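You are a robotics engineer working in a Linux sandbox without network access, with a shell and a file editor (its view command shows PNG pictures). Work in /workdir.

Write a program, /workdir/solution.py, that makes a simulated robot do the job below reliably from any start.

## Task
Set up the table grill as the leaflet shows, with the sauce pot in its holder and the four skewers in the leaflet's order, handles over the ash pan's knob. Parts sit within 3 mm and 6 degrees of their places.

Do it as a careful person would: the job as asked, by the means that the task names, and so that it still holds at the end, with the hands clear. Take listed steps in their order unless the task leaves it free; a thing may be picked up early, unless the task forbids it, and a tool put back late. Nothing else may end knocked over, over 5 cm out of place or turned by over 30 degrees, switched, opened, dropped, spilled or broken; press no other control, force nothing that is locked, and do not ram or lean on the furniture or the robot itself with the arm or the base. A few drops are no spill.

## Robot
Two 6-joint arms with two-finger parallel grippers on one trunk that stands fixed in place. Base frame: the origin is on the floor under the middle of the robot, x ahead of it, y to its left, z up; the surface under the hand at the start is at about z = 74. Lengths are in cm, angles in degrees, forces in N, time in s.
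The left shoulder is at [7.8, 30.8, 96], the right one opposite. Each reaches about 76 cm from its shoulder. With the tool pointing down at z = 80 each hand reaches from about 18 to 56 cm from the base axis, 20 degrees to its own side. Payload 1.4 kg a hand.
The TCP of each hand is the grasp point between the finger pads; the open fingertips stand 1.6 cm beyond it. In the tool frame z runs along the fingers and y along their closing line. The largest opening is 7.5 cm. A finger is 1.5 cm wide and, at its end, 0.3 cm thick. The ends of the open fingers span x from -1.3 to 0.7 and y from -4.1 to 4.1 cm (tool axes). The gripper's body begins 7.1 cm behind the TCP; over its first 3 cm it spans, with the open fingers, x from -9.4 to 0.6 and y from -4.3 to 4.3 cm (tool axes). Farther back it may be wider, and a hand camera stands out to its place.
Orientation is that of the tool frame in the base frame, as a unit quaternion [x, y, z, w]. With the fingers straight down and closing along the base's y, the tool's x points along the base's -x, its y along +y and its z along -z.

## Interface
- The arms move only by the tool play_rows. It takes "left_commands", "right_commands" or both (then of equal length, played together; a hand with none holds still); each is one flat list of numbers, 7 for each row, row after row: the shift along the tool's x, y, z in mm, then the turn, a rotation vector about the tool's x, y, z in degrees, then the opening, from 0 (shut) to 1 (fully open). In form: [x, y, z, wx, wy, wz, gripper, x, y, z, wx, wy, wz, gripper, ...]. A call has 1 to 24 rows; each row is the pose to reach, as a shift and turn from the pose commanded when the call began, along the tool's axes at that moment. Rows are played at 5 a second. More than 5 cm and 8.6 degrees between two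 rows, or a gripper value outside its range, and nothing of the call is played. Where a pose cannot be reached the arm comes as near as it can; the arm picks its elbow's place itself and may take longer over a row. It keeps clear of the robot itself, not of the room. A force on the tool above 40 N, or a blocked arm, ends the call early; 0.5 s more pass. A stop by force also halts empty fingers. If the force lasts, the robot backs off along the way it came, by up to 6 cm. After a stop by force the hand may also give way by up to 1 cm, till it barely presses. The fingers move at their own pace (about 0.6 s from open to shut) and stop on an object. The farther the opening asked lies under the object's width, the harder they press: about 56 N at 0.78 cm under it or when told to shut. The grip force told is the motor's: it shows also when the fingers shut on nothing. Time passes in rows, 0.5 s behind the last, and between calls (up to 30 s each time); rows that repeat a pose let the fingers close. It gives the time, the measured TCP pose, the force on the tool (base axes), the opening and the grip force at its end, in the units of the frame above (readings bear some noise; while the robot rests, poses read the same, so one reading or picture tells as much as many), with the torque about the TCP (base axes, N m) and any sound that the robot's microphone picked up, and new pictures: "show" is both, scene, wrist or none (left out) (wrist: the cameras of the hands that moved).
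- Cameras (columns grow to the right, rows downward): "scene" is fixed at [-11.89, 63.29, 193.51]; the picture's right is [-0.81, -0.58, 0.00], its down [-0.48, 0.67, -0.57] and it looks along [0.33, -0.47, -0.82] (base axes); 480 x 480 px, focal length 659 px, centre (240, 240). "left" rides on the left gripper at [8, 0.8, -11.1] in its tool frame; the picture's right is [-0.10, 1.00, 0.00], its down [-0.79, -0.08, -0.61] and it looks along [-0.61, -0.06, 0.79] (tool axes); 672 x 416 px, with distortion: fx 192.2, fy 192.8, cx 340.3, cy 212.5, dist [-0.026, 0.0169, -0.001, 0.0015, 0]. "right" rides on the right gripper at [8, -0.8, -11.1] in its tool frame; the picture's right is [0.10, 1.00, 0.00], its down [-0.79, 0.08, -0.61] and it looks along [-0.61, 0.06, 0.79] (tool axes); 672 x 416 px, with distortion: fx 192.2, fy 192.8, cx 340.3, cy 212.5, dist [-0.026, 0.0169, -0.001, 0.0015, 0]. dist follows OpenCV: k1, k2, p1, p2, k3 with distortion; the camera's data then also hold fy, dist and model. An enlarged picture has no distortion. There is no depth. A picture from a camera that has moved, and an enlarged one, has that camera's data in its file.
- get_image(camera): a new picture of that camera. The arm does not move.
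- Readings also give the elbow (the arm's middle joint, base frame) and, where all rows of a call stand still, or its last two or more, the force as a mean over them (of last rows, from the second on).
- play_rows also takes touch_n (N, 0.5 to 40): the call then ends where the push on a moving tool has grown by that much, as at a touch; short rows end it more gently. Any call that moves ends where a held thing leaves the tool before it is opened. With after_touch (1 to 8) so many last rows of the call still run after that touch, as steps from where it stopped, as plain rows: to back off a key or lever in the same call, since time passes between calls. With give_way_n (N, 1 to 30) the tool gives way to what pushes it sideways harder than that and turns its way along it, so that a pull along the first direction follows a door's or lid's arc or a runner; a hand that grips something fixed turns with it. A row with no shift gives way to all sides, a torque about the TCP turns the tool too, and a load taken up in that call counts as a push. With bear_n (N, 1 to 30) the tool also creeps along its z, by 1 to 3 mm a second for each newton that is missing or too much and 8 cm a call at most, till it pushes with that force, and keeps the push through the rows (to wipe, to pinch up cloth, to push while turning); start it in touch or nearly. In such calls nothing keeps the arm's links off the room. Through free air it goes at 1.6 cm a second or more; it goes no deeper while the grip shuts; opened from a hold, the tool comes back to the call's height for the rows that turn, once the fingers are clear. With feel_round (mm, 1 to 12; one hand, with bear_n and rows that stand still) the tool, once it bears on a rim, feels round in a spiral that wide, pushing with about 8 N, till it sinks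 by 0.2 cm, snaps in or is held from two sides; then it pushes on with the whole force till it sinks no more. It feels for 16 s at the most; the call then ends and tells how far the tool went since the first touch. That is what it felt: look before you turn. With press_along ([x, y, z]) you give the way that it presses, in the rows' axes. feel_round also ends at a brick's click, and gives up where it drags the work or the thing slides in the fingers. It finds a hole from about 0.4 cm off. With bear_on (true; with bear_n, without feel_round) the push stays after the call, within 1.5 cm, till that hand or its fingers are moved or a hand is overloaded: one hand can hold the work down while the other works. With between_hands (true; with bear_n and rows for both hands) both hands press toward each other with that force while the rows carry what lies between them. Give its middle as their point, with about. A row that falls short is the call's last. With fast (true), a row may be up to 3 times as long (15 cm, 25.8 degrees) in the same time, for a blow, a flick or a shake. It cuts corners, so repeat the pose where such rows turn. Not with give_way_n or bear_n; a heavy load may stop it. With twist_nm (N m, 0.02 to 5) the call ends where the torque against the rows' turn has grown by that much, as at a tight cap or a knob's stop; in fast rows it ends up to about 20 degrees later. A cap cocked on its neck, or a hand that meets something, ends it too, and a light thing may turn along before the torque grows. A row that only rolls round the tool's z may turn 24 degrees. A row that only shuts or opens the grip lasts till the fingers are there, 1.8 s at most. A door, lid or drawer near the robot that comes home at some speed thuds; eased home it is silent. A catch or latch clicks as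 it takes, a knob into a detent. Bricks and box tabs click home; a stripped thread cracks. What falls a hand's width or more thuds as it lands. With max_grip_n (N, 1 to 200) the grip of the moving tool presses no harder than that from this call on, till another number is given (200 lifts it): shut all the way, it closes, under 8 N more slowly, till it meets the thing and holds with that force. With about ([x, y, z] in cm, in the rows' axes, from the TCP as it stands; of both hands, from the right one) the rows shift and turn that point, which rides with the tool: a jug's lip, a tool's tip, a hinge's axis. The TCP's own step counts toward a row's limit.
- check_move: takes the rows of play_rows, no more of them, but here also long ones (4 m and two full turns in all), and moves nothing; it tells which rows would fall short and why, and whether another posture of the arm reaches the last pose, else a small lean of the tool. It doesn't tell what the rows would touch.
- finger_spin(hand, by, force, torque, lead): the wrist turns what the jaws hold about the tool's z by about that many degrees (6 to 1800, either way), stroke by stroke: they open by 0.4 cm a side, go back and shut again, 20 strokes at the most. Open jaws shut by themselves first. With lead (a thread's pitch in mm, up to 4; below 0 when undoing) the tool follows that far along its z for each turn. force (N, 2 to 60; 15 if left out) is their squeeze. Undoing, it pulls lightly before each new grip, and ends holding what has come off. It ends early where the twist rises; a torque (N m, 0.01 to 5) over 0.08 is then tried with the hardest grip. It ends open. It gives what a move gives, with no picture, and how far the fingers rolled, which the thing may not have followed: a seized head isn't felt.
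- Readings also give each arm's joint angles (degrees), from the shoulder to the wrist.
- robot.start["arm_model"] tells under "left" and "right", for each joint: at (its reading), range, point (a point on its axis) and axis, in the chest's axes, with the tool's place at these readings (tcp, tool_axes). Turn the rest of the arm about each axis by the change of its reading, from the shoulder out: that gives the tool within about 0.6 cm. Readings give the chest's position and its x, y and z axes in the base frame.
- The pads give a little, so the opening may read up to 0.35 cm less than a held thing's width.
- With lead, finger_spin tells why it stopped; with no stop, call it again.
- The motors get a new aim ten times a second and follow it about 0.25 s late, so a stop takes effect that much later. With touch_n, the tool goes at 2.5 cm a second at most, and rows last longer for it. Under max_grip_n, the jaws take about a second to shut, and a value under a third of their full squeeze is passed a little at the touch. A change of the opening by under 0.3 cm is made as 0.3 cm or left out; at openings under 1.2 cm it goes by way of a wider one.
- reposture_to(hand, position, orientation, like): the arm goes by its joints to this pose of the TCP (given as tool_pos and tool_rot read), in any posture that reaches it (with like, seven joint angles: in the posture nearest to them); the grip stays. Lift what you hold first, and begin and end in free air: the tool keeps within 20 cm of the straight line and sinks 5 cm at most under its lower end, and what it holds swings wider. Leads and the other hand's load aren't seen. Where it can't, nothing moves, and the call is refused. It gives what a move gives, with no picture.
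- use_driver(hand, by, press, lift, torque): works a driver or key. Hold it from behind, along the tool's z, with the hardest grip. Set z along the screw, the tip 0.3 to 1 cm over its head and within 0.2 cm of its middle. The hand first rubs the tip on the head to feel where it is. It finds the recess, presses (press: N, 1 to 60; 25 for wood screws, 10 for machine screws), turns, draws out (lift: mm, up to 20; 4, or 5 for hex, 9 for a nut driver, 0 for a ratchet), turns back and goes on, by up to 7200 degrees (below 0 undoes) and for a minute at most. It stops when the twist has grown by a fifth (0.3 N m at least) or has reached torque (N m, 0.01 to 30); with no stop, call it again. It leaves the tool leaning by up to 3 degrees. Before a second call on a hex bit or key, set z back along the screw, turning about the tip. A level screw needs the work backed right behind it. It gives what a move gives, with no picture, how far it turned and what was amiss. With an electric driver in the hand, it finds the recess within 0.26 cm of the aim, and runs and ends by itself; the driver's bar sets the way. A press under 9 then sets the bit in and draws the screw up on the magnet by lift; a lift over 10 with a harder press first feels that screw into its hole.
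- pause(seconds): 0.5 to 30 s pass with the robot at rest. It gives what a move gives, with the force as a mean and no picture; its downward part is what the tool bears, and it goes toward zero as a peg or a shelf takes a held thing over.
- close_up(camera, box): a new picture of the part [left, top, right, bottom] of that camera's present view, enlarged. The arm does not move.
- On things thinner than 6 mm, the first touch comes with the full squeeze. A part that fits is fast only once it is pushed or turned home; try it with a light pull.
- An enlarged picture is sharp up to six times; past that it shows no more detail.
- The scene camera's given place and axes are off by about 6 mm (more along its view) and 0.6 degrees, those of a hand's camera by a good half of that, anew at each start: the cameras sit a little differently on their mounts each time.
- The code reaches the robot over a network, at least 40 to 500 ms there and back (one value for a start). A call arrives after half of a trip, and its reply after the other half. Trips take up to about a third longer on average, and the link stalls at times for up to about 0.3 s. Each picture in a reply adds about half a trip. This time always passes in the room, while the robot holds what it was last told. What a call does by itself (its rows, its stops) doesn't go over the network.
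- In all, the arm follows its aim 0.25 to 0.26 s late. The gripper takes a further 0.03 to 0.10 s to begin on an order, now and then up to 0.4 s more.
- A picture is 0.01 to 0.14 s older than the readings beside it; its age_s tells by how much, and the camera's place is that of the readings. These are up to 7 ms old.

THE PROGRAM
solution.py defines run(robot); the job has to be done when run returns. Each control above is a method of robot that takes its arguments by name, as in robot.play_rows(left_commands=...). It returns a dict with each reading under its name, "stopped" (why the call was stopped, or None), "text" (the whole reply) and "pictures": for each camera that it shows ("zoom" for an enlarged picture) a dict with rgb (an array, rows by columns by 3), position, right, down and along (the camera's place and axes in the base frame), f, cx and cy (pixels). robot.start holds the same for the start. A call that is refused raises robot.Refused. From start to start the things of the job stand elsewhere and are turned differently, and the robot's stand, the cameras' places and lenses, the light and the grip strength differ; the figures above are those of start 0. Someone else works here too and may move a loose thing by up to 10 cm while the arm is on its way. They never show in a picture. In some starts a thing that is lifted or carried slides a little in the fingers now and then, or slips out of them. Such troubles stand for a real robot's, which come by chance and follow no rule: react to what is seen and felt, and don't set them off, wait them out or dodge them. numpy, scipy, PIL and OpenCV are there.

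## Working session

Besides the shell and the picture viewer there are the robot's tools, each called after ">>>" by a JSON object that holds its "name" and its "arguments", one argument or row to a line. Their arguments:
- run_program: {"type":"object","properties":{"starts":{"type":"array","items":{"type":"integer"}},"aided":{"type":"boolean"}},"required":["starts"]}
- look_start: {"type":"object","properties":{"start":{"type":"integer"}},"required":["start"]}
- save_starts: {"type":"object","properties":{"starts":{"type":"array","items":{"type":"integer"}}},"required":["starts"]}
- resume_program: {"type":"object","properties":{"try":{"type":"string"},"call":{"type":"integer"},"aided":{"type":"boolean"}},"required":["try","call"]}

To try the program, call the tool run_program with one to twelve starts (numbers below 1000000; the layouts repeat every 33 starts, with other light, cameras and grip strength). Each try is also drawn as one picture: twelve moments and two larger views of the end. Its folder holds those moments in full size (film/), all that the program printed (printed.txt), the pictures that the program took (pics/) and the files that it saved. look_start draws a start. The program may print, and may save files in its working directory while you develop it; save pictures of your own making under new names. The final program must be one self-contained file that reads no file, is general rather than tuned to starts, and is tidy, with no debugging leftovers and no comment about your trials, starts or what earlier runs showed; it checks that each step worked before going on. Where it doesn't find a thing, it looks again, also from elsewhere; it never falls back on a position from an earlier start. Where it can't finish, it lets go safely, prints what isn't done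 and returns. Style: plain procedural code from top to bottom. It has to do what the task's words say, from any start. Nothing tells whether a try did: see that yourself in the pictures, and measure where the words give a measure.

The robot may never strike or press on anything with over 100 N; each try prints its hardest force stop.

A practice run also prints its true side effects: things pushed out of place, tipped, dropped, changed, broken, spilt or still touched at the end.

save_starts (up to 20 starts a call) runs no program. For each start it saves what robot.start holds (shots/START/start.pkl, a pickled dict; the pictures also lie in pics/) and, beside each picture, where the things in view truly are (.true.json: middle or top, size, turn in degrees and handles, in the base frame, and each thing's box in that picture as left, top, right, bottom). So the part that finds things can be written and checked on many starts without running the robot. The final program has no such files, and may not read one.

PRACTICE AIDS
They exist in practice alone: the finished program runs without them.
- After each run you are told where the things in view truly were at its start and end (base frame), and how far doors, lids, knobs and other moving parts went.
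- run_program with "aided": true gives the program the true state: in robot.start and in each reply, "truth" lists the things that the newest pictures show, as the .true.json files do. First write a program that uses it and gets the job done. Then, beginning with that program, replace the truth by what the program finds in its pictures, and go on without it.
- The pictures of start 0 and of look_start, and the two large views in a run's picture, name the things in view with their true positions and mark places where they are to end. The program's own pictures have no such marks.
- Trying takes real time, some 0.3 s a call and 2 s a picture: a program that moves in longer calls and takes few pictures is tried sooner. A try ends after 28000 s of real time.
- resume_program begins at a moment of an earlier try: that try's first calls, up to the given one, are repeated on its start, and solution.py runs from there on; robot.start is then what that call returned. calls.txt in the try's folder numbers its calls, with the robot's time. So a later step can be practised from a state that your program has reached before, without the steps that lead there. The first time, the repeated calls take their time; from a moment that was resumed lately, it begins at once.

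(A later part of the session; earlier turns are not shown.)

```bash
cd /workdir; cat src/a_geo.py src/b_shape.py src/c_things.py src/e_arm.py
```

```text
import itertools
from types import SimpleNamespace

import cv2
import numpy as np
from scipy.sparse import csr_matrix
from scipy.sparse.csgraph import dijkstra
from scipy.spatial.transform import Rotation

TABLE = 74.0
SIDE = {"left": 1.0, "right": -1.0}
OTHER = {"left": "right", "right": "left"}
UP = np.array([0.0, 0.0, 1.0])


# ---------------------------------------------------------------- poses (4 x 4 matrices; cm, degrees)

def pose(R=None, p=(0, 0, 0)):
    T = np.eye(4)
    if R is not None:
        T[:3, :3] = R
    T[:3, 3] = p
    return T


def shift(x, y, z):
    return pose(p=(x, y, z))


def spin(axis, degrees):
    c, s = np.cos(np.radians(degrees)), np.sin(np.radians(degrees))
    i, j = (axis + 1) % 3, (axis + 2) % 3
    T = np.eye(4)
    T[i, i], T[i, j], T[j, i], T[j, j] = c, -s, s, c
    return T


def flat(x, y, yaw, z=TABLE):
    return shift(x, y, z) @ spin(2, yaw)


def inv(T):
    return pose(T[:3, :3].T, -T[:3, :3].T @ T[:3, 3])


def carry(T, points):
    return np.asarray(points, float) @ T[:3, :3].T + T[:3, 3]


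def to_six(T):
    return np.r_[T[:3, 3], Rotation.from_matrix(T[:3, :3]).as_rotvec(degrees=True)]


def from_six(v):
    return pose(Rotation.from_rotvec(np.array(v[3:], float), degrees=True).as_matrix(), v[:3])


def gap(A, B):
    """Distance and angle between two poses."""
    v = to_six(inv(A) @ B)
    return np.linalg.norm(v[:3]), np.linalg.norm(v[3:])


def yaw_of(T):
    return np.degrees(np.arctan2(T[1, 0], T[0, 0]))


def unit(v):
    return v / np.maximum(np.linalg.norm(v, axis=-1, keepdims=True), 1e-9)


def blend(A, B, t):
    return A @ from_six(to_six(inv(A) @ B) * t)


# ---------------------------------------------------------------- shapes, made of convex prisms

def prism(outline, a, b, axis=2, scale=1.0):
    """A convex outline drawn out from a to b along an axis; its far end may be scaled."""
    outline = np.array(outline, float)
    far = outline.mean(0) + (outline - outline.mean(0)) * scale
    return np.array([np.insert(outline, axis, a, 1), np.insert(far, axis, b, 1)])


def box(x0, x1, y0, y1, z0, z1):
    return prism([(x0, y0), (x1, y0), (x1, y1), (x0, y1)], z0, z1)


def rod(u, v, radius, a, b, axis=2, scale=1.0, sides=20):
    t = np.arange(sides) * 2 * np.pi / sides
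    return prism(np.c_[u + radius * np.cos(t), v + radius * np.sin(t)], a, b, axis, scale)


def wall(p, q, thick, z0, z1):
    """An upright wall on the left of the line from p to q."""
    p, q = np.array(p, float), np.array(q, float)
    n = unit(np.array([p[1] - q[1], q[0] - p[0]])) * thick
    return prism([p, q, q + n, p + n], z0, z1)


def faces_of(solid):
    low, high = solid
    normals = np.cross(np.roll(low, -1, 0) - low, high - low)
    caps = [np.cross(end[1] - end[0], end[2] - end[0]) for end in solid]
    normals, anchors = unit(np.vstack([normals, caps])), np.vstack([low, low[0], high[0]])
    normals *= np.sign(np.sum(normals * (anchors - solid.mean((0, 1))), 1))[:, None]
    return np.c_[normals, -np.sum(normals * anchors, 1)]


def depth_outside(shape, points):
    """How far points lie outside a shape (never more than the true distance; below 0 inside)."""
    side = points @ shape["planes"][:, :3].T + shape["planes"][:, 3]
    return np.maximum.reduceat(side, shape["starts"], 1).min(1)


def hull(solids):
    planes = [faces_of(s) for s in solids]
    corners = np.vstack([s.reshape(-1, 3) for s in solids])
    middle = (corners.min(0) + corners.max(0)) / 2
    return {"planes": np.vstack(planes), "starts": np.cumsum([0] + [len(p) for p in planes[:-1]]), "corners": corners,
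            "middle": middle, "radius": np.linalg.norm(corners - middle, axis=1).max()}


def make_shape(parts, rings=(), step=0.35):
    """parts: (colour, solid) pairs; rings: solids of which only the top outline shows, like the mouth of a hole."""
    shape = hull([solid for _, solid in parts])
    rows = []
    for colour, solid in list(parts) + [("", r) for r in rings]:
        normals, n = faces_of(solid)[:, :3], solid.shape[1]
        for i in range(n):
            j = (i + 1) % n
            edges = [(solid[1, i], solid[1, j], normals[i], normals[n + 1])]
            if colour:
                edges += [(solid[0, i], solid[0, j], normals[i], normals[n]),
                          (solid[0, j], solid[1, j], normals[i], normals[j])]
            for a, b, n1, n2 in edges:
                length = np.linalg.norm(b - a)
                count = int(np.ceil(length / step - 1e-6))
                for t in (np.arange(count) + 0.5) / count:
                    rows.append(np.r_[a + (b - a) * t, unit(b - a), n1 if colour else n2, n2, length / count,
                                      not colour or n1 @ n2 < 0.8])
    rows = np.array(rows)
    p, n1, n2 = rows[:, :3], rows[:, 6:9], rows[:, 9:12]
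    along1, along2 = unit(n2 - n1 * np.sum(n1 * n2, 1)[:, None]), unit(n1 - n2 * np.sum(n1 * n2, 1)[:, None])
    buried = depth_outside(shape, p + 0.03 * unit(n1 + n2)) < 0
    covered1 = depth_outside(shape, p + 0.03 * (n1 - along1)) < 0
    covered2 = depth_outside(shape, p + 0.03 * (n2 - along2)) < 0
    rows[covered1, 6:9], rows[covered2, 9:12] = n2[covered1], n1[covered2]
    rows = rows[np.where(buried, covered1 != covered2, ~(covered1 | covered2))]
    shape.update(points=rows[:, :3], runs=rows[:, 3:6], n1=rows[:, 6:9], n2=rows[:, 9:12], lengths=rows[:, 12],
                 sharp=rows[:, 13] > 0, parts=parts, bulk=[solid for _, solid in parts],
                 outline=rows[:, 12] @ np.maximum(rows[:, 13], 0.15) / 2)
    return shape


# ---------------------------------------------------------------- the things of the job, each in its own frame

def grill_shape():
    """Origin on the table under the box; x toward the pot's holder, the slot for the ash pan on the -y side."""
    parts = [("red", box(-11, 11, -6.5, 6.5, 1.12, 1.4)), ("red", box(-11, 11, 6.13, 6.5, 1.4, 9.2)),
             ("red", box(-7.75, 7.75, -6.5, -6.13, 3.88, 9.2)),
             ("black", rod(16, 0, 2.8, 4.6, 5.72, sides=28)), ("black", box(11, 13.4, -0.97, 0.97, 4.1, 4.8))]
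    rings = [rod(16, 0, 2.52, 4.6, 5.72, sides=28)]
    for s in (-1, 1):
        parts += [("red", box(s * 10.63, s * 11, -6.13, 6.13, 1.4, 9.2)), ("red", box(s * 7.75, s * 11, -6.5, -6.13, 1.4, 9.2)),
                  ("black", box(s * 7.75, s * 10.63, -6.13, 6.13, 1.4, 4.58))]
        parts += [("black", rod(s * 11.8, y, 0.9, 6.66, 9.2, sides=16)) for y in (-5, 5)]
        rings += [rod(s * 11.8, y, 0.63, 6.66, 9.2, sides=12) for y in (-5, 5)]
    return make_shape(parts, rings)


def pan_shape():
    """Origin at the foot of the front plate's back; the tray runs along +y, the knob along -y."""
    rim = [(-7.55, 0), (7.55, 0), (7.55, 11.1), (6.65, 12), (-6.65, 12), (-7.55, 11.1)]
    parts = [("steel", box(-8.4, 8.4, -0.3, 0, 0, 2.8)), ("steel", prism(rim, 0, 0.35)),
             ("brown", box(-1.28, 1.28, -3.28, -0.3, 0.6, 2.4))]
    return make_shape(parts + [("steel", wall(rim[i - 1], rim[i], 0.26, 0.35, 1.78)) for i in range(6)])


def grate_shape():
    parts = [("black", box(-9.65, 9.65, -0.37, 0.37, 0, 0.42)), ("black", box(-1.95, 1.95, -0.35, 0.35, 0.42, 3.18))]
    for s in (-1, 1):
        parts += [("black", box(-10.2, 10.2, s * 5.05, s * 5.8, 0, 0.42)), ("black", box(s * 9.65, s * 10.2, -5.05, 5.05, 0, 0.42))]
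    parts += [("black", box(x - 0.28, x + 0.28, -5.05, 5.05, 0, 0.42)) for x in 1.805 * np.arange(-4.5, 5)]
    return make_shape(parts, step=0.6)


def notched_plate(half, foot, top, y):
    """The solids of an upright plate with four notches for skewers."""
    floor = top - 1.42
    solids = [prism([(-half, foot), (half, foot), (half, floor), (-half, floor)], y - 0.15, y + 0.15, 1)]
    for k in range(5):
        a, b = (k - 2.5) * 4.8, (k - 1.5) * 4.8
        outline = [(a + 0.5, floor), (a + 0.5, top - 0.77), (a + 1.09, top)] if k else [(-half, floor), (-half, top)]
        outline += [(b - 1.09, top), (b - 0.5, top - 0.77), (b - 0.5, floor)] if k < 4 else [(half, top), (half, floor)]
        solids.append(prism(outline, y - 0.15, y + 0.15, 1))
    return [("mirror", solid) for solid in solids]


def rail_shape():
    """Origin midway between the lower ends of its two pins."""
    return make_shape(notched_plate(11.8, 2.82, 5.98, 0) + [("mirror", solid) for x in (-11.8, 11.8) for solid in
                      (rod(x, 0, 0.38, 0.4, 6, sides=12), rod(x, 0, 0.38, 0.4, 0, scale=0.5, sides=12))])


def stand_shape():
    holes = [rod(x, y, 0.52, 0, 2, sides=12) for x in (-11.8, 11.8) for y in (-2.2, 2.2)]
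    return make_shape([("brown", box(-13.5, 13.5, -3.4, 3.4, 0, 2))], holes)


def rest_shape():
    return make_shape([("brown", box(-11.38, 11.38, -6, 6, 0, 1.25))]
                      + notched_plate(11.38, 1.25, 4.57, -5) + notched_plate(11.38, 1.25, 4.57, 5))


def pot_shape():
    return make_shape([("blue", rod(0, 0, 2.1, 0, 4.35, scale=2.47 / 2.1, sides=32))])


def skewer_shape(food):
    """Origin in the middle of the food; the blade lies flat and points along +y."""
    parts = [("handle", rod(0, 0, 0.8, -14.13, -7.9, 1, sides=16)), ("mirror", box(-0.35, 0.35, -7.5, 7.6, -0.07, 0.07))]
    parts += [("handle", rod(0, 0, 0.8, a, b, 1, 0.75, sides=16)) for a, b in ((-14.13, -14.53), (-7.9, -7.5))]
    if food == "maize":
        parts.append(("yellow", rod(0, 0, 1.45, -3.92, 3.92, 1, sides=16)))
    if food == "cheese":
        parts.append(("cream", box(-1.3, 1.3, -3.88, 3.88, -0.9, 0.9)))
    if food == "pepper":
        parts += [("green", box(-1.15, 1.15, y - 0.72, y + 0.72, -1.15, 1.15)) for y in 2.06 * np.arange(-1.5, 2)]
    if food == "sausage":
        for y in (-1.95, 1.95):
            parts += [("red", rod(0, 0, 1.37, y - 1.05, y + 1.05, 1, sides=16))]
            parts += [("red", rod(0, 0, 1.37, y + s * 1.05, y + s * 1.94, 1, 0.63, sides=16)) for s in (-1, 1)]
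    return make_shape(parts)


BOARD = shift(0, -9.65, 0) @ spin(0, -28)


def leaflet_shape():
    """Origin under the middle of its easel; the board faces -y, and BOARD is the frame of its printed face."""
    shape = make_shape([("paper", carry(BOARD, box(-21, 21, 0, 0.3, 0, 29.7)))], step=0.8)
    shape["bulk"] = [box(-21, 21, 2.33 * k - 9.65, 9.65, 0, 4.4 * k + 4.4) for k in range(6)]
    return shape


FOODS = ("sausage", "maize", "pepper", "cheese")
SLOTS = (-7.2, -2.4, 2.4, 7.2)
RAILS = ("first rail", "second rail")
SHAPES = {"grill": grill_shape(), "ash pan": pan_shape(), "grate": grate_shape(), "rail stand": stand_shape(),
          "skewer rest": rest_shape(), "pot": pot_shape(), "leaflet": leaflet_shape(), **{name: rail_shape() for name in RAILS},
          **{food: skewer_shape(food) for food in FOODS}}


def finger_solids(opening, grow=0.0):
    """The two fingers in the tool's frame; each cut gives z, the front's x, the back's x and the thickness."""
    cuts = [(1.55 + grow, 0.52, -0.65, 0.25), (0.6, 0.52, -1.56, 0.45), (-1, 0.62, -2.65, 0.6), (-2.5, 0.79, -3.57, 0.98),
            (-4, 0.94, -4.59, 1.45), (-5.5, 1.1, -7.1, 1.9), (-6.9, 1.1, -10, 2.7)]
    inner, solids = opening / 2 - grow, []
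    for s in (-1, 1):
        rings = [[(front + grow, s * inner, z), (back - grow, s * inner, z), (back - grow, s * (inner + 0.2 + 2 * grow), z),
                  (front + grow, s * (inner + thick + 2 * grow), z)] for z, front, back, thick in cuts]
        solids += [np.array(rings[i:i + 2]) for i in range(len(cuts) - 1)]
    return solids


def hand_solids(opening, grow=0.0):
    return finger_solids(opening, grow) + [box(-9.6, 1.0, -4.5, 4.5, -9.3, -6.9), rod(-4.4, 0, 3.2, -27, -9.3, sides=8)]


CAMERA_SOLIDS = [box(7.7, 9.9, -2, 2, -13.2, -11), box(-1.5, 7.7, -1.2, 1.2, -13.2, -11.6)]
FINGERTIPS = make_shape([("black", solid) for k, solid in enumerate(finger_solids(7.5)) if k % 6 < 4], step=0.2)
# ---------------------------------------------------------------- the arm's kinematics

LOW = np.array([-90.0, -60, 27, -88, 2, -118])
HIGH = np.array([110.0, 118, 175, 88, 178, 118])
DOWN = spin(1, 180)


def arm_frames(hand, q):
    """The frames of the six joints and of the tool, for joint angles q."""
    s = SIDE[hand]
    steps = [shift(6, 30 * s, 96) @ spin(2, -s * q[0]), shift(2, 0, 0) @ spin(1, q[1]), shift(0, 0, 26.4) @ spin(1, q[2] - 90),
             shift(24.5, 0, 6) @ spin(1, q[3] - 90), shift(0, 0, -7.4) @ spin(0, s * (q[4] - 90)), spin(2, s * q[5]),
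             shift(-4.4, 0, -16.63) @ DOWN]
    frames = [steps[0]]
    for step in steps[1:]:
        frames.append(frames[-1] @ step)
    return frames


def joints_for(hand, T):
    """Joint angles for one or many tool poses; the elbow comes out straight where the arm is too short."""
    s, fore = SIDE[hand], np.hypot(24.5, 6)
    R = T[..., :3, :3] @ DOWN[:3, :3]
    wrist = T[..., :3, 3] + R @ [4.4, 0, 16.63] - [6, 30 * s, 96]
    heading = np.arctan2(wrist[..., 1], wrist[..., 0])
    c, n = np.cos(heading)[..., None], np.sin(heading)[..., None]
    ahead, aside = c * R[..., 0, :] + n * R[..., 1, :], c * R[..., 1, :] - n * R[..., 0, :]
    pitch = np.arctan2(ahead[..., 2], R[..., 2, 2])
    x, z = np.hypot(wrist[..., 0], wrist[..., 1]) - 2 + 7.4 * np.sin(pitch), wrist[..., 2] + 7.4 * np.cos(pitch)
    bend = (x * x + z * z - 26.4 ** 2 - fore ** 2) / (2 * 26.4 * fore)
    bend = np.arccos(np.clip(bend, -1, 0.997))
    shoulder = np.arctan2(x, z) - np.arctan2(fore * np.sin(bend), 26.4 + fore * np.cos(bend))
    elbow = bend + np.arctan2(6, 24.5)
    return np.degrees(np.stack([-s * heading, shoulder, elbow, pitch - shoulder - elbow + np.pi,
                                np.pi / 2 + s * np.arcsin(np.clip(-aside[..., 2], -1, 1)),
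                                s * np.arctan2(aside[..., 0], aside[..., 1])], -1))


def joint_room(q):
    """Degrees left to the nearest joint limit; those of an elbow that is nearly straight count less."""
    return np.minimum((q - LOW) * [1, 1, 0.55, 1, 1, 1], HIGH - q).min(-1)


def tool_at(hand, q):
    return arm_frames(hand, q)[-1]


def aimed(hand, p, tilt=0.0, roll=0.0):
    """The tool at p, leaning away from its shoulder by tilt and rolled about its fingers."""
    heading = np.degrees(np.arctan2(p[1] - 30 * SIDE[hand], p[0] - 6))
    return shift(*p) @ spin(2, heading) @ spin(1, -tilt) @ spin(2, roll) @ DOWN


# The tool truly lies off its readings. job.error[hand] holds what explains that: six joint offsets, a turn of the tool
# and a shift of the base; job.doubt[hand] is their covariance.

ERROR_AT_FIRST = np.array([1.0] * 6 + [2.5] * 3 + [0.3] * 3)
ERROR_PER_MOVE = np.array([0.15] * 6 + [0.15] * 3 + [0.12] * 3)


def read_joints(reply, hand):
    return np.delete(np.array(reply[hand + "_joint angles"], float), 2)


def read_pose(reply, hand):
    return tool_at(hand, read_joints(reply, hand))


def corrected(hand, error, q):
    return shift(*error[9:]) @ tool_at(hand, q + error[:6]) @ from_six([0, 0, 0, *error[6:9]])


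def tool_pose(job, hand):
    return corrected(hand, job.error[hand], read_joints(job.reply, hand))


def joints_to(job, hand, T):
    """The joint readings at which the tool truly has these poses."""
    error = job.error[hand]
    return joints_for(hand, shift(*-error[9:]) @ T @ inv(from_six([0, 0, 0, *error[6:9]]))) - error[:6]


def learn_error(job, view):
    hand, q = view["hand"], view["joints"]
    moved = np.abs(q - job.last_seen_at.get(hand, q)).max()
    P = job.doubt[hand] + np.diag(ERROR_PER_MOVE ** 2) * (0.3 + min(moved / 20, 3))
    for _ in range(2):
        now = corrected(hand, job.error[hand], q)
        J = np.array([to_six(inv(now) @ corrected(hand, job.error[hand] + 0.01 * d, q)) / 0.01 for d in np.eye(12)]).T
        gain = P @ J.T @ np.linalg.inv(J @ P @ J.T + np.eye(6) * 0.02 ** 2)
        job.error[hand] = job.error[hand] + gain @ to_six(inv(now) @ view["tool"])
    job.doubt[hand], job.last_seen_at[hand] = P - gain @ J @ P, q
```

```bash
cd /workdir; cat src/i_look.py; cat dev/trace.py; cat dev/tr.sh; cat dev/build.py
```

```text
# ---------------------------------------------------------------- looking

TILES = ([0, 0, 336, 208], [336, 0, 672, 208])


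def zoom(job, hand, window):
    return job.robot.close_up(camera=hand, box=[int(side) for side in window])["pictures"]["zoom"]


def take_view(job, hand, windows, whole=True):
    shots = ([job.robot.get_image(camera=hand)["pictures"][hand]] if whole else []) + [zoom(job, hand, window) for window in windows]
    tool = tool_pose(job, hand)
    return {"hand": hand, "joints": read_joints(job.reply, hand), "tool": tool, "guess": tool, "slack": (0.6, 0.6, 0.6, 1.5, 1.5, 1.5),
            "cover": hull(hand_solids(job.reply[hand + "_opening"], 0.25)), "pictures": [prepare(shot, job.mount[hand]) for shot in shots]}


def window_on(job, hand, points, least=170):
    """The part of the hand's picture that shows these points."""
    pixels = project(job.lens[hand], carry(inv(tool_pose(job, hand) @ job.mount[hand]), points))
    low, high = np.clip([pixels.min(0) - 12, pixels.max(0) + 12], 0, [672, 416])
    size = np.array([1, 416 / 672]) * np.clip(np.max((high - low) * [1, 672 / 416]), least, 400)
    corner = np.clip((low + high - size) / 2, 0, [672, 416] - size)
    return [*corner, *(corner + size)]


def outline_points(job, hand, names):
    """Points on the named things that the hand does not hide from its camera."""
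    tool = tool_pose(job, hand)
    points = np.vstack([carry(where(job, name), SKIN[name]) for name in names])
    seen = carry(inv(tool @ job.mount[hand]), points)
    shown = in_frame(job.lens[hand], seen) & (seen[:, 1] < 0.25 * seen[:, 2])
    return points[shown] if shown.any() else points


def align(job, view, pictures):
    """The view's tool, turned so that the edges of the things on the table lie about where the pictures have edges."""
    camera, steps = view["tool"] @ pictures[0]["mount"], np.arange(-4, 4.1, 0.5)
    turns = np.array(list(itertools.product(steps, steps, (-2, -1, 0, 1, 2))))
    R, scores, total = Rotation.from_rotvec(turns, degrees=True).as_matrix().astype(np.float32), 0, 1e-6
    for picture in pictures:
        rows = []
        for name, T in standing(job, job.lost):
            index = edges_in_view(picture, camera, SHAPES[name], T, blockers_of(job, view, [name]))
            seen, _, _, lengths = edge_lines(picture, inv(camera) @ T, SHAPES[name], index)
            rows += list(np.c_[seen, SHAPES[name]["runs"][index] @ (inv(camera) @ T)[:3, :3].T, lengths * (0.3 if name == "grate" else 1)])
        if len(rows) > 30:
            rows = np.array(rows, np.float32)
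            length = rows[:, 6].sum()
            rows = rows[np.searchsorted(np.cumsum(rows[:, 6]), (np.arange(300) + 0.5) / 300 * length)]
            scores += edge_scores(picture, 1 if picture["f"] < 300 else 2, rows[:, :3] @ R, rows[:, 3:6] @ R).mean(1) * length
            total += length
    return camera @ pose(R[np.argmax(scores / total - 0.002 * np.sum(turns ** 2, 1))]) @ inv(pictures[0]["mount"])


def register(job, view, pictures, tries=6):
    """Find the pose of the view's tool among the things on the table, as they are known."""
    names = [name for name, _ in standing(job, job.lost)]
    rigid, rng, best = {name: [0.01] * 6 for name in names}, np.random.default_rng(0), (-1, view["tool"])
    for k in range(tries):
        start = {**view, "tool": view["guess"] @ shift(*rng.normal(0, 0.6 * (k > 0), 3)), "pictures": pictures}
        start["tool"] = start["tool"] if k == 1 else align(job, start, pictures)
        poses, shares = match(job, [start], names, (0.7, 0.6, 0.5, 0.4, 0.3, 0.25), slack=rigid)
        mark = sum(share * length for share, length in shares.values()) / (sum(length for _, length in shares.values()) + 1)
        best = max(best, (mark, poses[0]), key=lambda pair: pair[0])
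        if mark > 0.7:
            break
    TRACE('  register', k, best[0], to_six(inv(view["guess"]) @ best[1]))
    view["tool"] = best[1]


def follow_slide(job, view, name):
    """Allow for a held thing having slid or swung between the fingers, if the view fits clearly better that way."""
    view, held = {**view, "guess": view["tool"], "slack": [0.001] * 6}, job.place[name]
    slides = np.array([shift(x, 0, z) @ spin(1, a) for x in np.arange(-1.5, 1.6, 0.3) for z in np.arange(-1.5, 1.6, 0.3) for a in np.arange(-30, 31, 2)])
    poses = view["tool"] @ slides @ held
    found = []
    for k in [len(poses) // 2] + best_apart(poses, edge_votes(job, [view], name, poses, 1), 3, 0.8, 5):
        job.place[name] = inv(view["tool"]) @ poses[k]
        slack = {name: (0.4, 0.03, 0.4, 0.3, 3, 0.3)} if found else None
        fitted, shares = match(job, [view], [name], (0.3, 0.25, 0.2, 0.15, 0.1, 0.08), slack=slack)
        found.append((*shares.get(name, (0, 0)), inv(fitted[0]) @ fitted[name]))
        if found[0][0] > 0.72:
            break
    share, length, _ = found[0]
    better = [trial for trial in found if trial[0] > max(share + 0.06, 0.5) and trial[1] > max(0.7 * length, 350)]
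    job.place[name] = max(better, key=lambda trial: trial[0])[2] if better else held
    if better: TRACE('  SLID', name, np.array([t[0] for t in found]), to_six(job.place[name] @ inv(held)))


def look(job, hand, focus):
    """Improve all poses by a new view with a close-up of the focus; things that are not where they were are sought in it.

    Returns the names of the things that it shows in their known places.
    """
    view = take_view(job, hand, [window_on(job, hand, outline_points(job, hand, focus))])
    names, load = [name for name in job.place if name not in job.lost], held_by(job, hand)
    if load and load != "grill":
        follow_slide(job, view, load)
    moved = np.abs(view["joints"] - job.last_seen_at.get(hand, 999)).max()
    for doubt in [min(0.15 + moved / 60, 0.6)] * (not job.travelled) + [1.0]:
        view["slack"] = np.array([0.6, 0.6, 0.6, 1.5, 1.5, 1.5]) * doubt
        if doubt == 1:
            register(job, view, view["pictures"][:1], 4)
        poses, shares = match(job, [view], names, (0.5, 0.4, 0.3, 0.25, 0.2, 0.15, 0.1, 0.08), slack={n: slack_of(job, n, doubt) for n in names})
        seen = [name for name in shares if shares[name][0] > (0.3 if name in (*RAILS, "skewer rest") else 0.42)]
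        if set(focus) <= {*seen, load}:
            break
    missed = [name for name, (share, length) in shares.items() if name not in seen and (name in focus or share < 0.22 and length > 700)]
    if missed:
        view["tool"] = poses[0]
        poses, _ = match(job, [view], seen, (0.3, 0.2, 0.1, 0.08), slack={n: slack_of(job, n, doubt) for n in names})
    adopt(job, [view], poses, seen)
    learn_error(job, view)
    job.travelled = False
    job.unsure -= set(seen) & set(focus)
    TRACE_LOOK(job, view, shares, focus)
    for name in missed:
        if job.on[name] is None:
            job.lost.update(with_load(job, name))
            seek(job, [view], name)
    return seen


def seek(job, views, name):
    """Search the views for a lost thing near its last place, and for what it carried."""
    if enter(job, views, name, job.place.get(name) if job.on.get(name) is None else where(job, name)):
        job.lost -= set(with_load(job, name))
    return name in job.place and name not in job.lost


def viewpoint(job, target, turn=0):
    """The hand and the tool's pose for a good view of a point on the table; turn picks among several."""
    hand = "left" if (target[1] > -4) != (turn % 3 == 2 and abs(target[1]) < 25) else "right"
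    hand = OTHER[hand] if held_by(job, hand) else hand
    away = unit(np.r_[target[:2] - [6, 30 * SIDE[hand]], 0])
    tools = np.array([aimed(hand, np.r_[(target - away * back)[:2], z], tilt, (0, 30, 0, -30)[turn % 4])
                      for back in np.arange(-4, 40, 4.0) for z in (96, 100, 104) for tilt in (0, 10, 20, 30)])
    seen = (np.linalg.inv(tools @ job.mount[hand]) @ np.r_[target, 1])[:, :3]
    cost = np.abs(seen[:, 1] / seen[:, 2] + 0.33) * 8 + np.abs(np.linalg.norm(seen, axis=1) - 36) / 8 + reach_cost(job, hand, tools, 0)
    cost[headroom(job, hand, tools, 4) < 3] = np.inf
    return hand, tools[cost.argmin()]


def search(job, name):
    """Look for a thing from several sides: round its last place if it had one, and else all over the table."""
    last = [where(job, name)[:3, 3] * [1, 1, 0] + [0, 0, TABLE]] * 3 if name in job.place else []
    for turn, target in enumerate(last + [np.array([x, y, TABLE]) for x, y in ((45, -45), (45, -8), (45, 30), (65, 15), (65, -30), (30, -20))]):
        hand, T = viewpoint(job, target, turn if turn < len(last) else 0)
        job.opening[hand] = 7.5
        go(job, hand, T)
        view = take_view(job, hand, TILES)
        register(job, view, view["pictures"])
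        improve(job, [view])
        learn_error(job, view)
        if enter(job, [view], name) if turn >= len(last) else seek(job, [view], name):
            job.lost -= set(with_load(job, name))
            return
    raise RuntimeError(f"the {name} is not to be found")


def learn_mount(job, hand, pictures):
    """Where the camera truly sits on the hand, from close-ups of the open fingertips."""
    ties = [(None, "tool", np.eye(4), [0.001] * 6), (None, "tips", np.eye(4), (0.3, 0.3, 0.3, 0.05, 0.05, 0.05))]
    poses, shares = fit({"tool": np.eye(4), "tips": np.eye(4)}, ties, [(picture, "tool", "tips", FINGERTIPS, ()) for picture in pictures],
                        (0.35, 0.3, 0.25, 0.2, 0.15, 0.1, 0.07, 0.05))
    TRACE('mount', hand, to_six(poses["tips"]), shares)
    if shares["tips"][0] > 0.4:
        job.mount[hand] = inv(poses["tips"]) @ job.mount[hand]


def survey(job, sideways):
    """Find the things from two poses of each hand. Returns the views."""
    near, far = [], []
    for hand in SIDE:
        views, tips = [], []
        for x, z, tilt in ((27, 105, 12), (42, 108, 24)):
            go(job, hand, shift(x, sideways * SIDE[hand], z) @ spin(1, -tilt) @ DOWN)
            views.append(take_view(job, hand, TILES, False))
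            tips.append(prepare(zoom(job, hand, [230, 160, 450, 296]), job.mount[hand]))
        learn_mount(job, hand, tips)
        for picture in views[0]["pictures"] + views[1]["pictures"]:
            picture["mount"] = job.mount[hand]
        learn_wood(job, views[0])
        near.append(views[0])
        far.append(views[1])
    TRACE_SAVE('survey', job, (near, far))
    return take_in(job, near, far)


def take_in(job, near, far):
    views = anchor(job, [{**view, "slack": (0.5, 0.5, 0.5, 3, 3, 3)} for view in far])
    if views:
        improve(job, views, (0.6, 0.5, 0.4, 0.3, 0.3, 0.2))
        for view in views:
            learn_error(job, view)
        for view in near:
            if view["hand"] in job.last_seen_at:
                view["tool"] = view["guess"] = corrected(view["hand"], job.error[view["hand"]], view["joints"])
                view["slack"] = (0.3, 0.3, 0.3, 0.8, 0.8, 0.8)
                register(job, view, view["pictures"])
                views.append(view)
        improve(job, views)
        for name in ("ash pan", "rail stand", "skewer rest", "grate", "pot", "leaflet", *RAILS, *FOODS):
            enter(job, views, name)
    return views


# The foods' printed colours against the paper: brightness, red over green and green over blue (logarithms).
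PRINTED = {"sausage": (-0.8, 0.45, 0.05), "maize": (-0.65, 0.2, 0.45), "pepper": (-0.9, -0.15, 0.2), "cheese": (-0.25, 0.02, 0.12)}


def printed_order(job, view, picture):
    """The four foods from left to right in the leaflet's last panel, and how badly their colours fit."""
    u, w = np.meshgrid(np.arange(7, 26, 0.1), np.arange(15, -1, -0.1))
    seen = carry(inv(view["tool"] @ picture["mount"]) @ where(job, "leaflet") @ BOARD, np.stack([u, 0 * u, w], -1))
    shown = in_frame(picture, seen)
    if shown.mean() < 0.4:
        return np.inf, None
    tint = tints(sample(picture["tones"][0], project(picture, seen)))
    paper = shown & (tint[..., 0] > np.percentile(tint[shown][:, 0], 50))
    patches = cv2.blur(tint - np.median(tint[paper], 0), (5, 13)) + 9 * ~shown[..., None]
    misfit = {food: np.sum(((patches - colour) / [0.3, 0.1, 0.1]) ** 2, -1) for food, colour in PRINTED.items()}
    best = min((sum(misfit[food][:, k * step:k * step + 130] for k, food in enumerate(order)).min(), order)
               for order in itertools.permutations(FOODS) for step in range(12, 18))
    TRACE('order', best)
    return best


def read_order(job, views):
    """Read the skewers' order in these views; where they don't show it clearly, look at the leaflet from other places."""
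    for turn in range(7):
        readings = [printed_order(job, view, picture) for view in views for picture in view["pictures"]]
        misfit, order = min(readings, key=lambda reading: reading[0], default=(np.inf, None))
        if misfit < 3 + 0.7 * turn:
            return order
        panel = carry(where(job, "leaflet") @ BOARD, [(u, 0, w) for u in (7, 24) for w in (0, 15)])
        hand, T = viewpoint(job, panel.mean(0), turn)
        go(job, hand, T)
        views = [take_view(job, hand, [window_on(job, hand, panel)])]
        register(job, views[0], views[0]["pictures"][:1])
        improve(job, views)
    raise RuntimeError("the leaflet cannot be read")
# development only
import pickle as _pk, time as _tm, sys as _sys, copy as _cp
_sys.path.insert(0,'/workdir/dev')
np.set_printoptions(precision=2,suppress=True,linewidth=220)
_T0=_tm.time(); _N=[0]; _TRUTH={}; _CALLS=[0]; _JOB=[None]
def TRACE(*a):
    t=_JOB[0].reply['t'] if _JOB[0] else 0
    open('trace.txt','a').write('[%d %.0f %.0f] '%(_CALLS[0],t,_tm.time()-_T0)+' '.join(('%.2f'%x if isinstance(x,(float,np.floating)) else str(x)) for x in a)+'\n')
class _Spy:
    def __init__(s,r): s.r=r; s.start=r.start; s.Refused=r.Refused
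    def __getattr__(s,k):
        def f(**kw):
            _CALLS[0]+=1; r=getattr(s.r,k)(**kw)
            if r.get('truth') is not None and k=='get_image': _TRUTH['now']=r['truth']
            if r.get('sound'): TRACE('SOUND',r['sound'])
            elif k=='play_rows':
                extra=[l for l in r['text'].split('\n') if l and not l.startswith(('stops so far','t:','left_','right_','chest','left joints allow','right joints allow'))]
                if extra: TRACE('TEXT',extra)
            return r
        return f
def TRACE_START(job): job.robot=_Spy(job.robot); _JOB[0]=job
def _slim(v): return {**v,'pictures':[{k:x for k,x in p.items() if k in('rgb','f','centre','mount','size')} for p in v['pictures']]}
def _state(job): return {k:_cp.deepcopy(v) for k,v in vars(job).items() if k not in('robot','reply','lens')}|{'reply':{k:v for k,v in job.reply.items() if k not in('pictures',)},'lens':{h:{k:p[k] for k in('f','centre','size')} for h,p in job.lens.items()}}
def TRACE_SAVE(tag,job,views):
    _pk.dump((_state(job),[[_slim(v) for v in vs] for vs in views],_TRUTH.get('now')),open(f'{tag}.pkl','wb'))
def TRACE_STATE(job,tag): _pk.dump(_state(job),open(f'state_{_CALLS[0]}.pkl','wb')); TRACE('STATE',tag)
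def TRACE_LOOK(job,view,shares,focus):
    from mot1 import true_poses
    _N[0]+=1; o=''
    tr=_TRUTH.get('now')
    if tr:
        W=true_poses(tr); ref=[n for n in focus if n in W and n not in RAILS and job.on[n] not in SIDE]
        for n in focus:
            for t in tr:
                if ref and n!=ref[0]:
                    for m,T in true_poses([t]).items():
                        if (m==n or (m in RAILS and n in RAILS)):
                            X=inv(W[ref[0]])@T; Y=inv(where(job,ref[0]))@where(job,n)
                            mid=np.r_[SHAPES[n]['middle'],1]; c=(inv(W[ref[0]])@np.r_[t['centre'],1])[:3]; d=(Y@mid)[:3]-c
                            if np.linalg.norm(d)<2.5: o+=f' | {n} true {c} err {d} yaw {(yaw_of(Y)-yaw_of(X)+90)%180-90:.1f} tilt {t["tilt"]} est {np.degrees(np.arccos(min(1,Y[2,2]))):.1f}'
    TRACE('look',_N[0],view['hand'][0],'corr %.2f %.1f'%gap(view['guess'],view['tool']),' '.join('%s%s %.2f/%d'%('*'*(n in focus),n[:5],*shares[n]) for n in shares if n in focus or (shares[n][0]<0.5 and shares[n][1]>200)),o)
    st=_state(job); v=_slim(view)
    for p in v['pictures']: p['rgb']=cv2.imencode('.jpg',p['rgb'],[1,95])[1]
    _pk.dump((st,v,tr),open(f'look{_N[0]}.pkl','wb'))
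def TRACE_RESUME(job):
    import os
    if job.reply['t']>1 and os.path.exists('/workdir/dev/resume.pkl'):
        st=_pk.load(open('/workdir/dev/resume.pkl','rb'))
        for k,v in st.items():
            if k not in('reply',): setattr(job,k,v)
#!/bin/bash
# tr.sh RUN START [from to]: compact trace;  with a 5th arg: full
f=/workdir/runs/$(printf %03d $1)_start$2/trace.txt
awk -v a=${3:-0} -v b=${4:-99999} '{c=substr($1,2)+0; if(c>=a&&c<=b)print}' $f | if [ -n "$5" ]; then grep -v "  reach" | cut -c1-${W:-230}; else grep -E "STATE|bring|done|TROUBLE|closed|SOUND|TEXT|plan|SLID|pull|inspected" | cut -c1-170; fi
import glob,sys,re
final='final' in sys.argv
parts=[open(f).read().strip('\n') for f in sorted(glob.glob('/workdir/src/*.py'))]
extra=[a for a in sys.argv[1:] if a.endswith('.py')]
s='\n\n\n'.join(parts)+'\n'
if final: s=''.join(l for l in s.splitlines(True) if 'TRACE' not in l)
else: s+='\n\n'+open('/workdir/dev/trace.py').read()+''.join('\n'+open(f).read() for f in extra)
s=re.sub(r'\n{4,}','\n\n\n',s)
compile(s,'s','exec');open('/workdir/solution.py','w').write(s);print(len(s.splitlines()),'lines')
```

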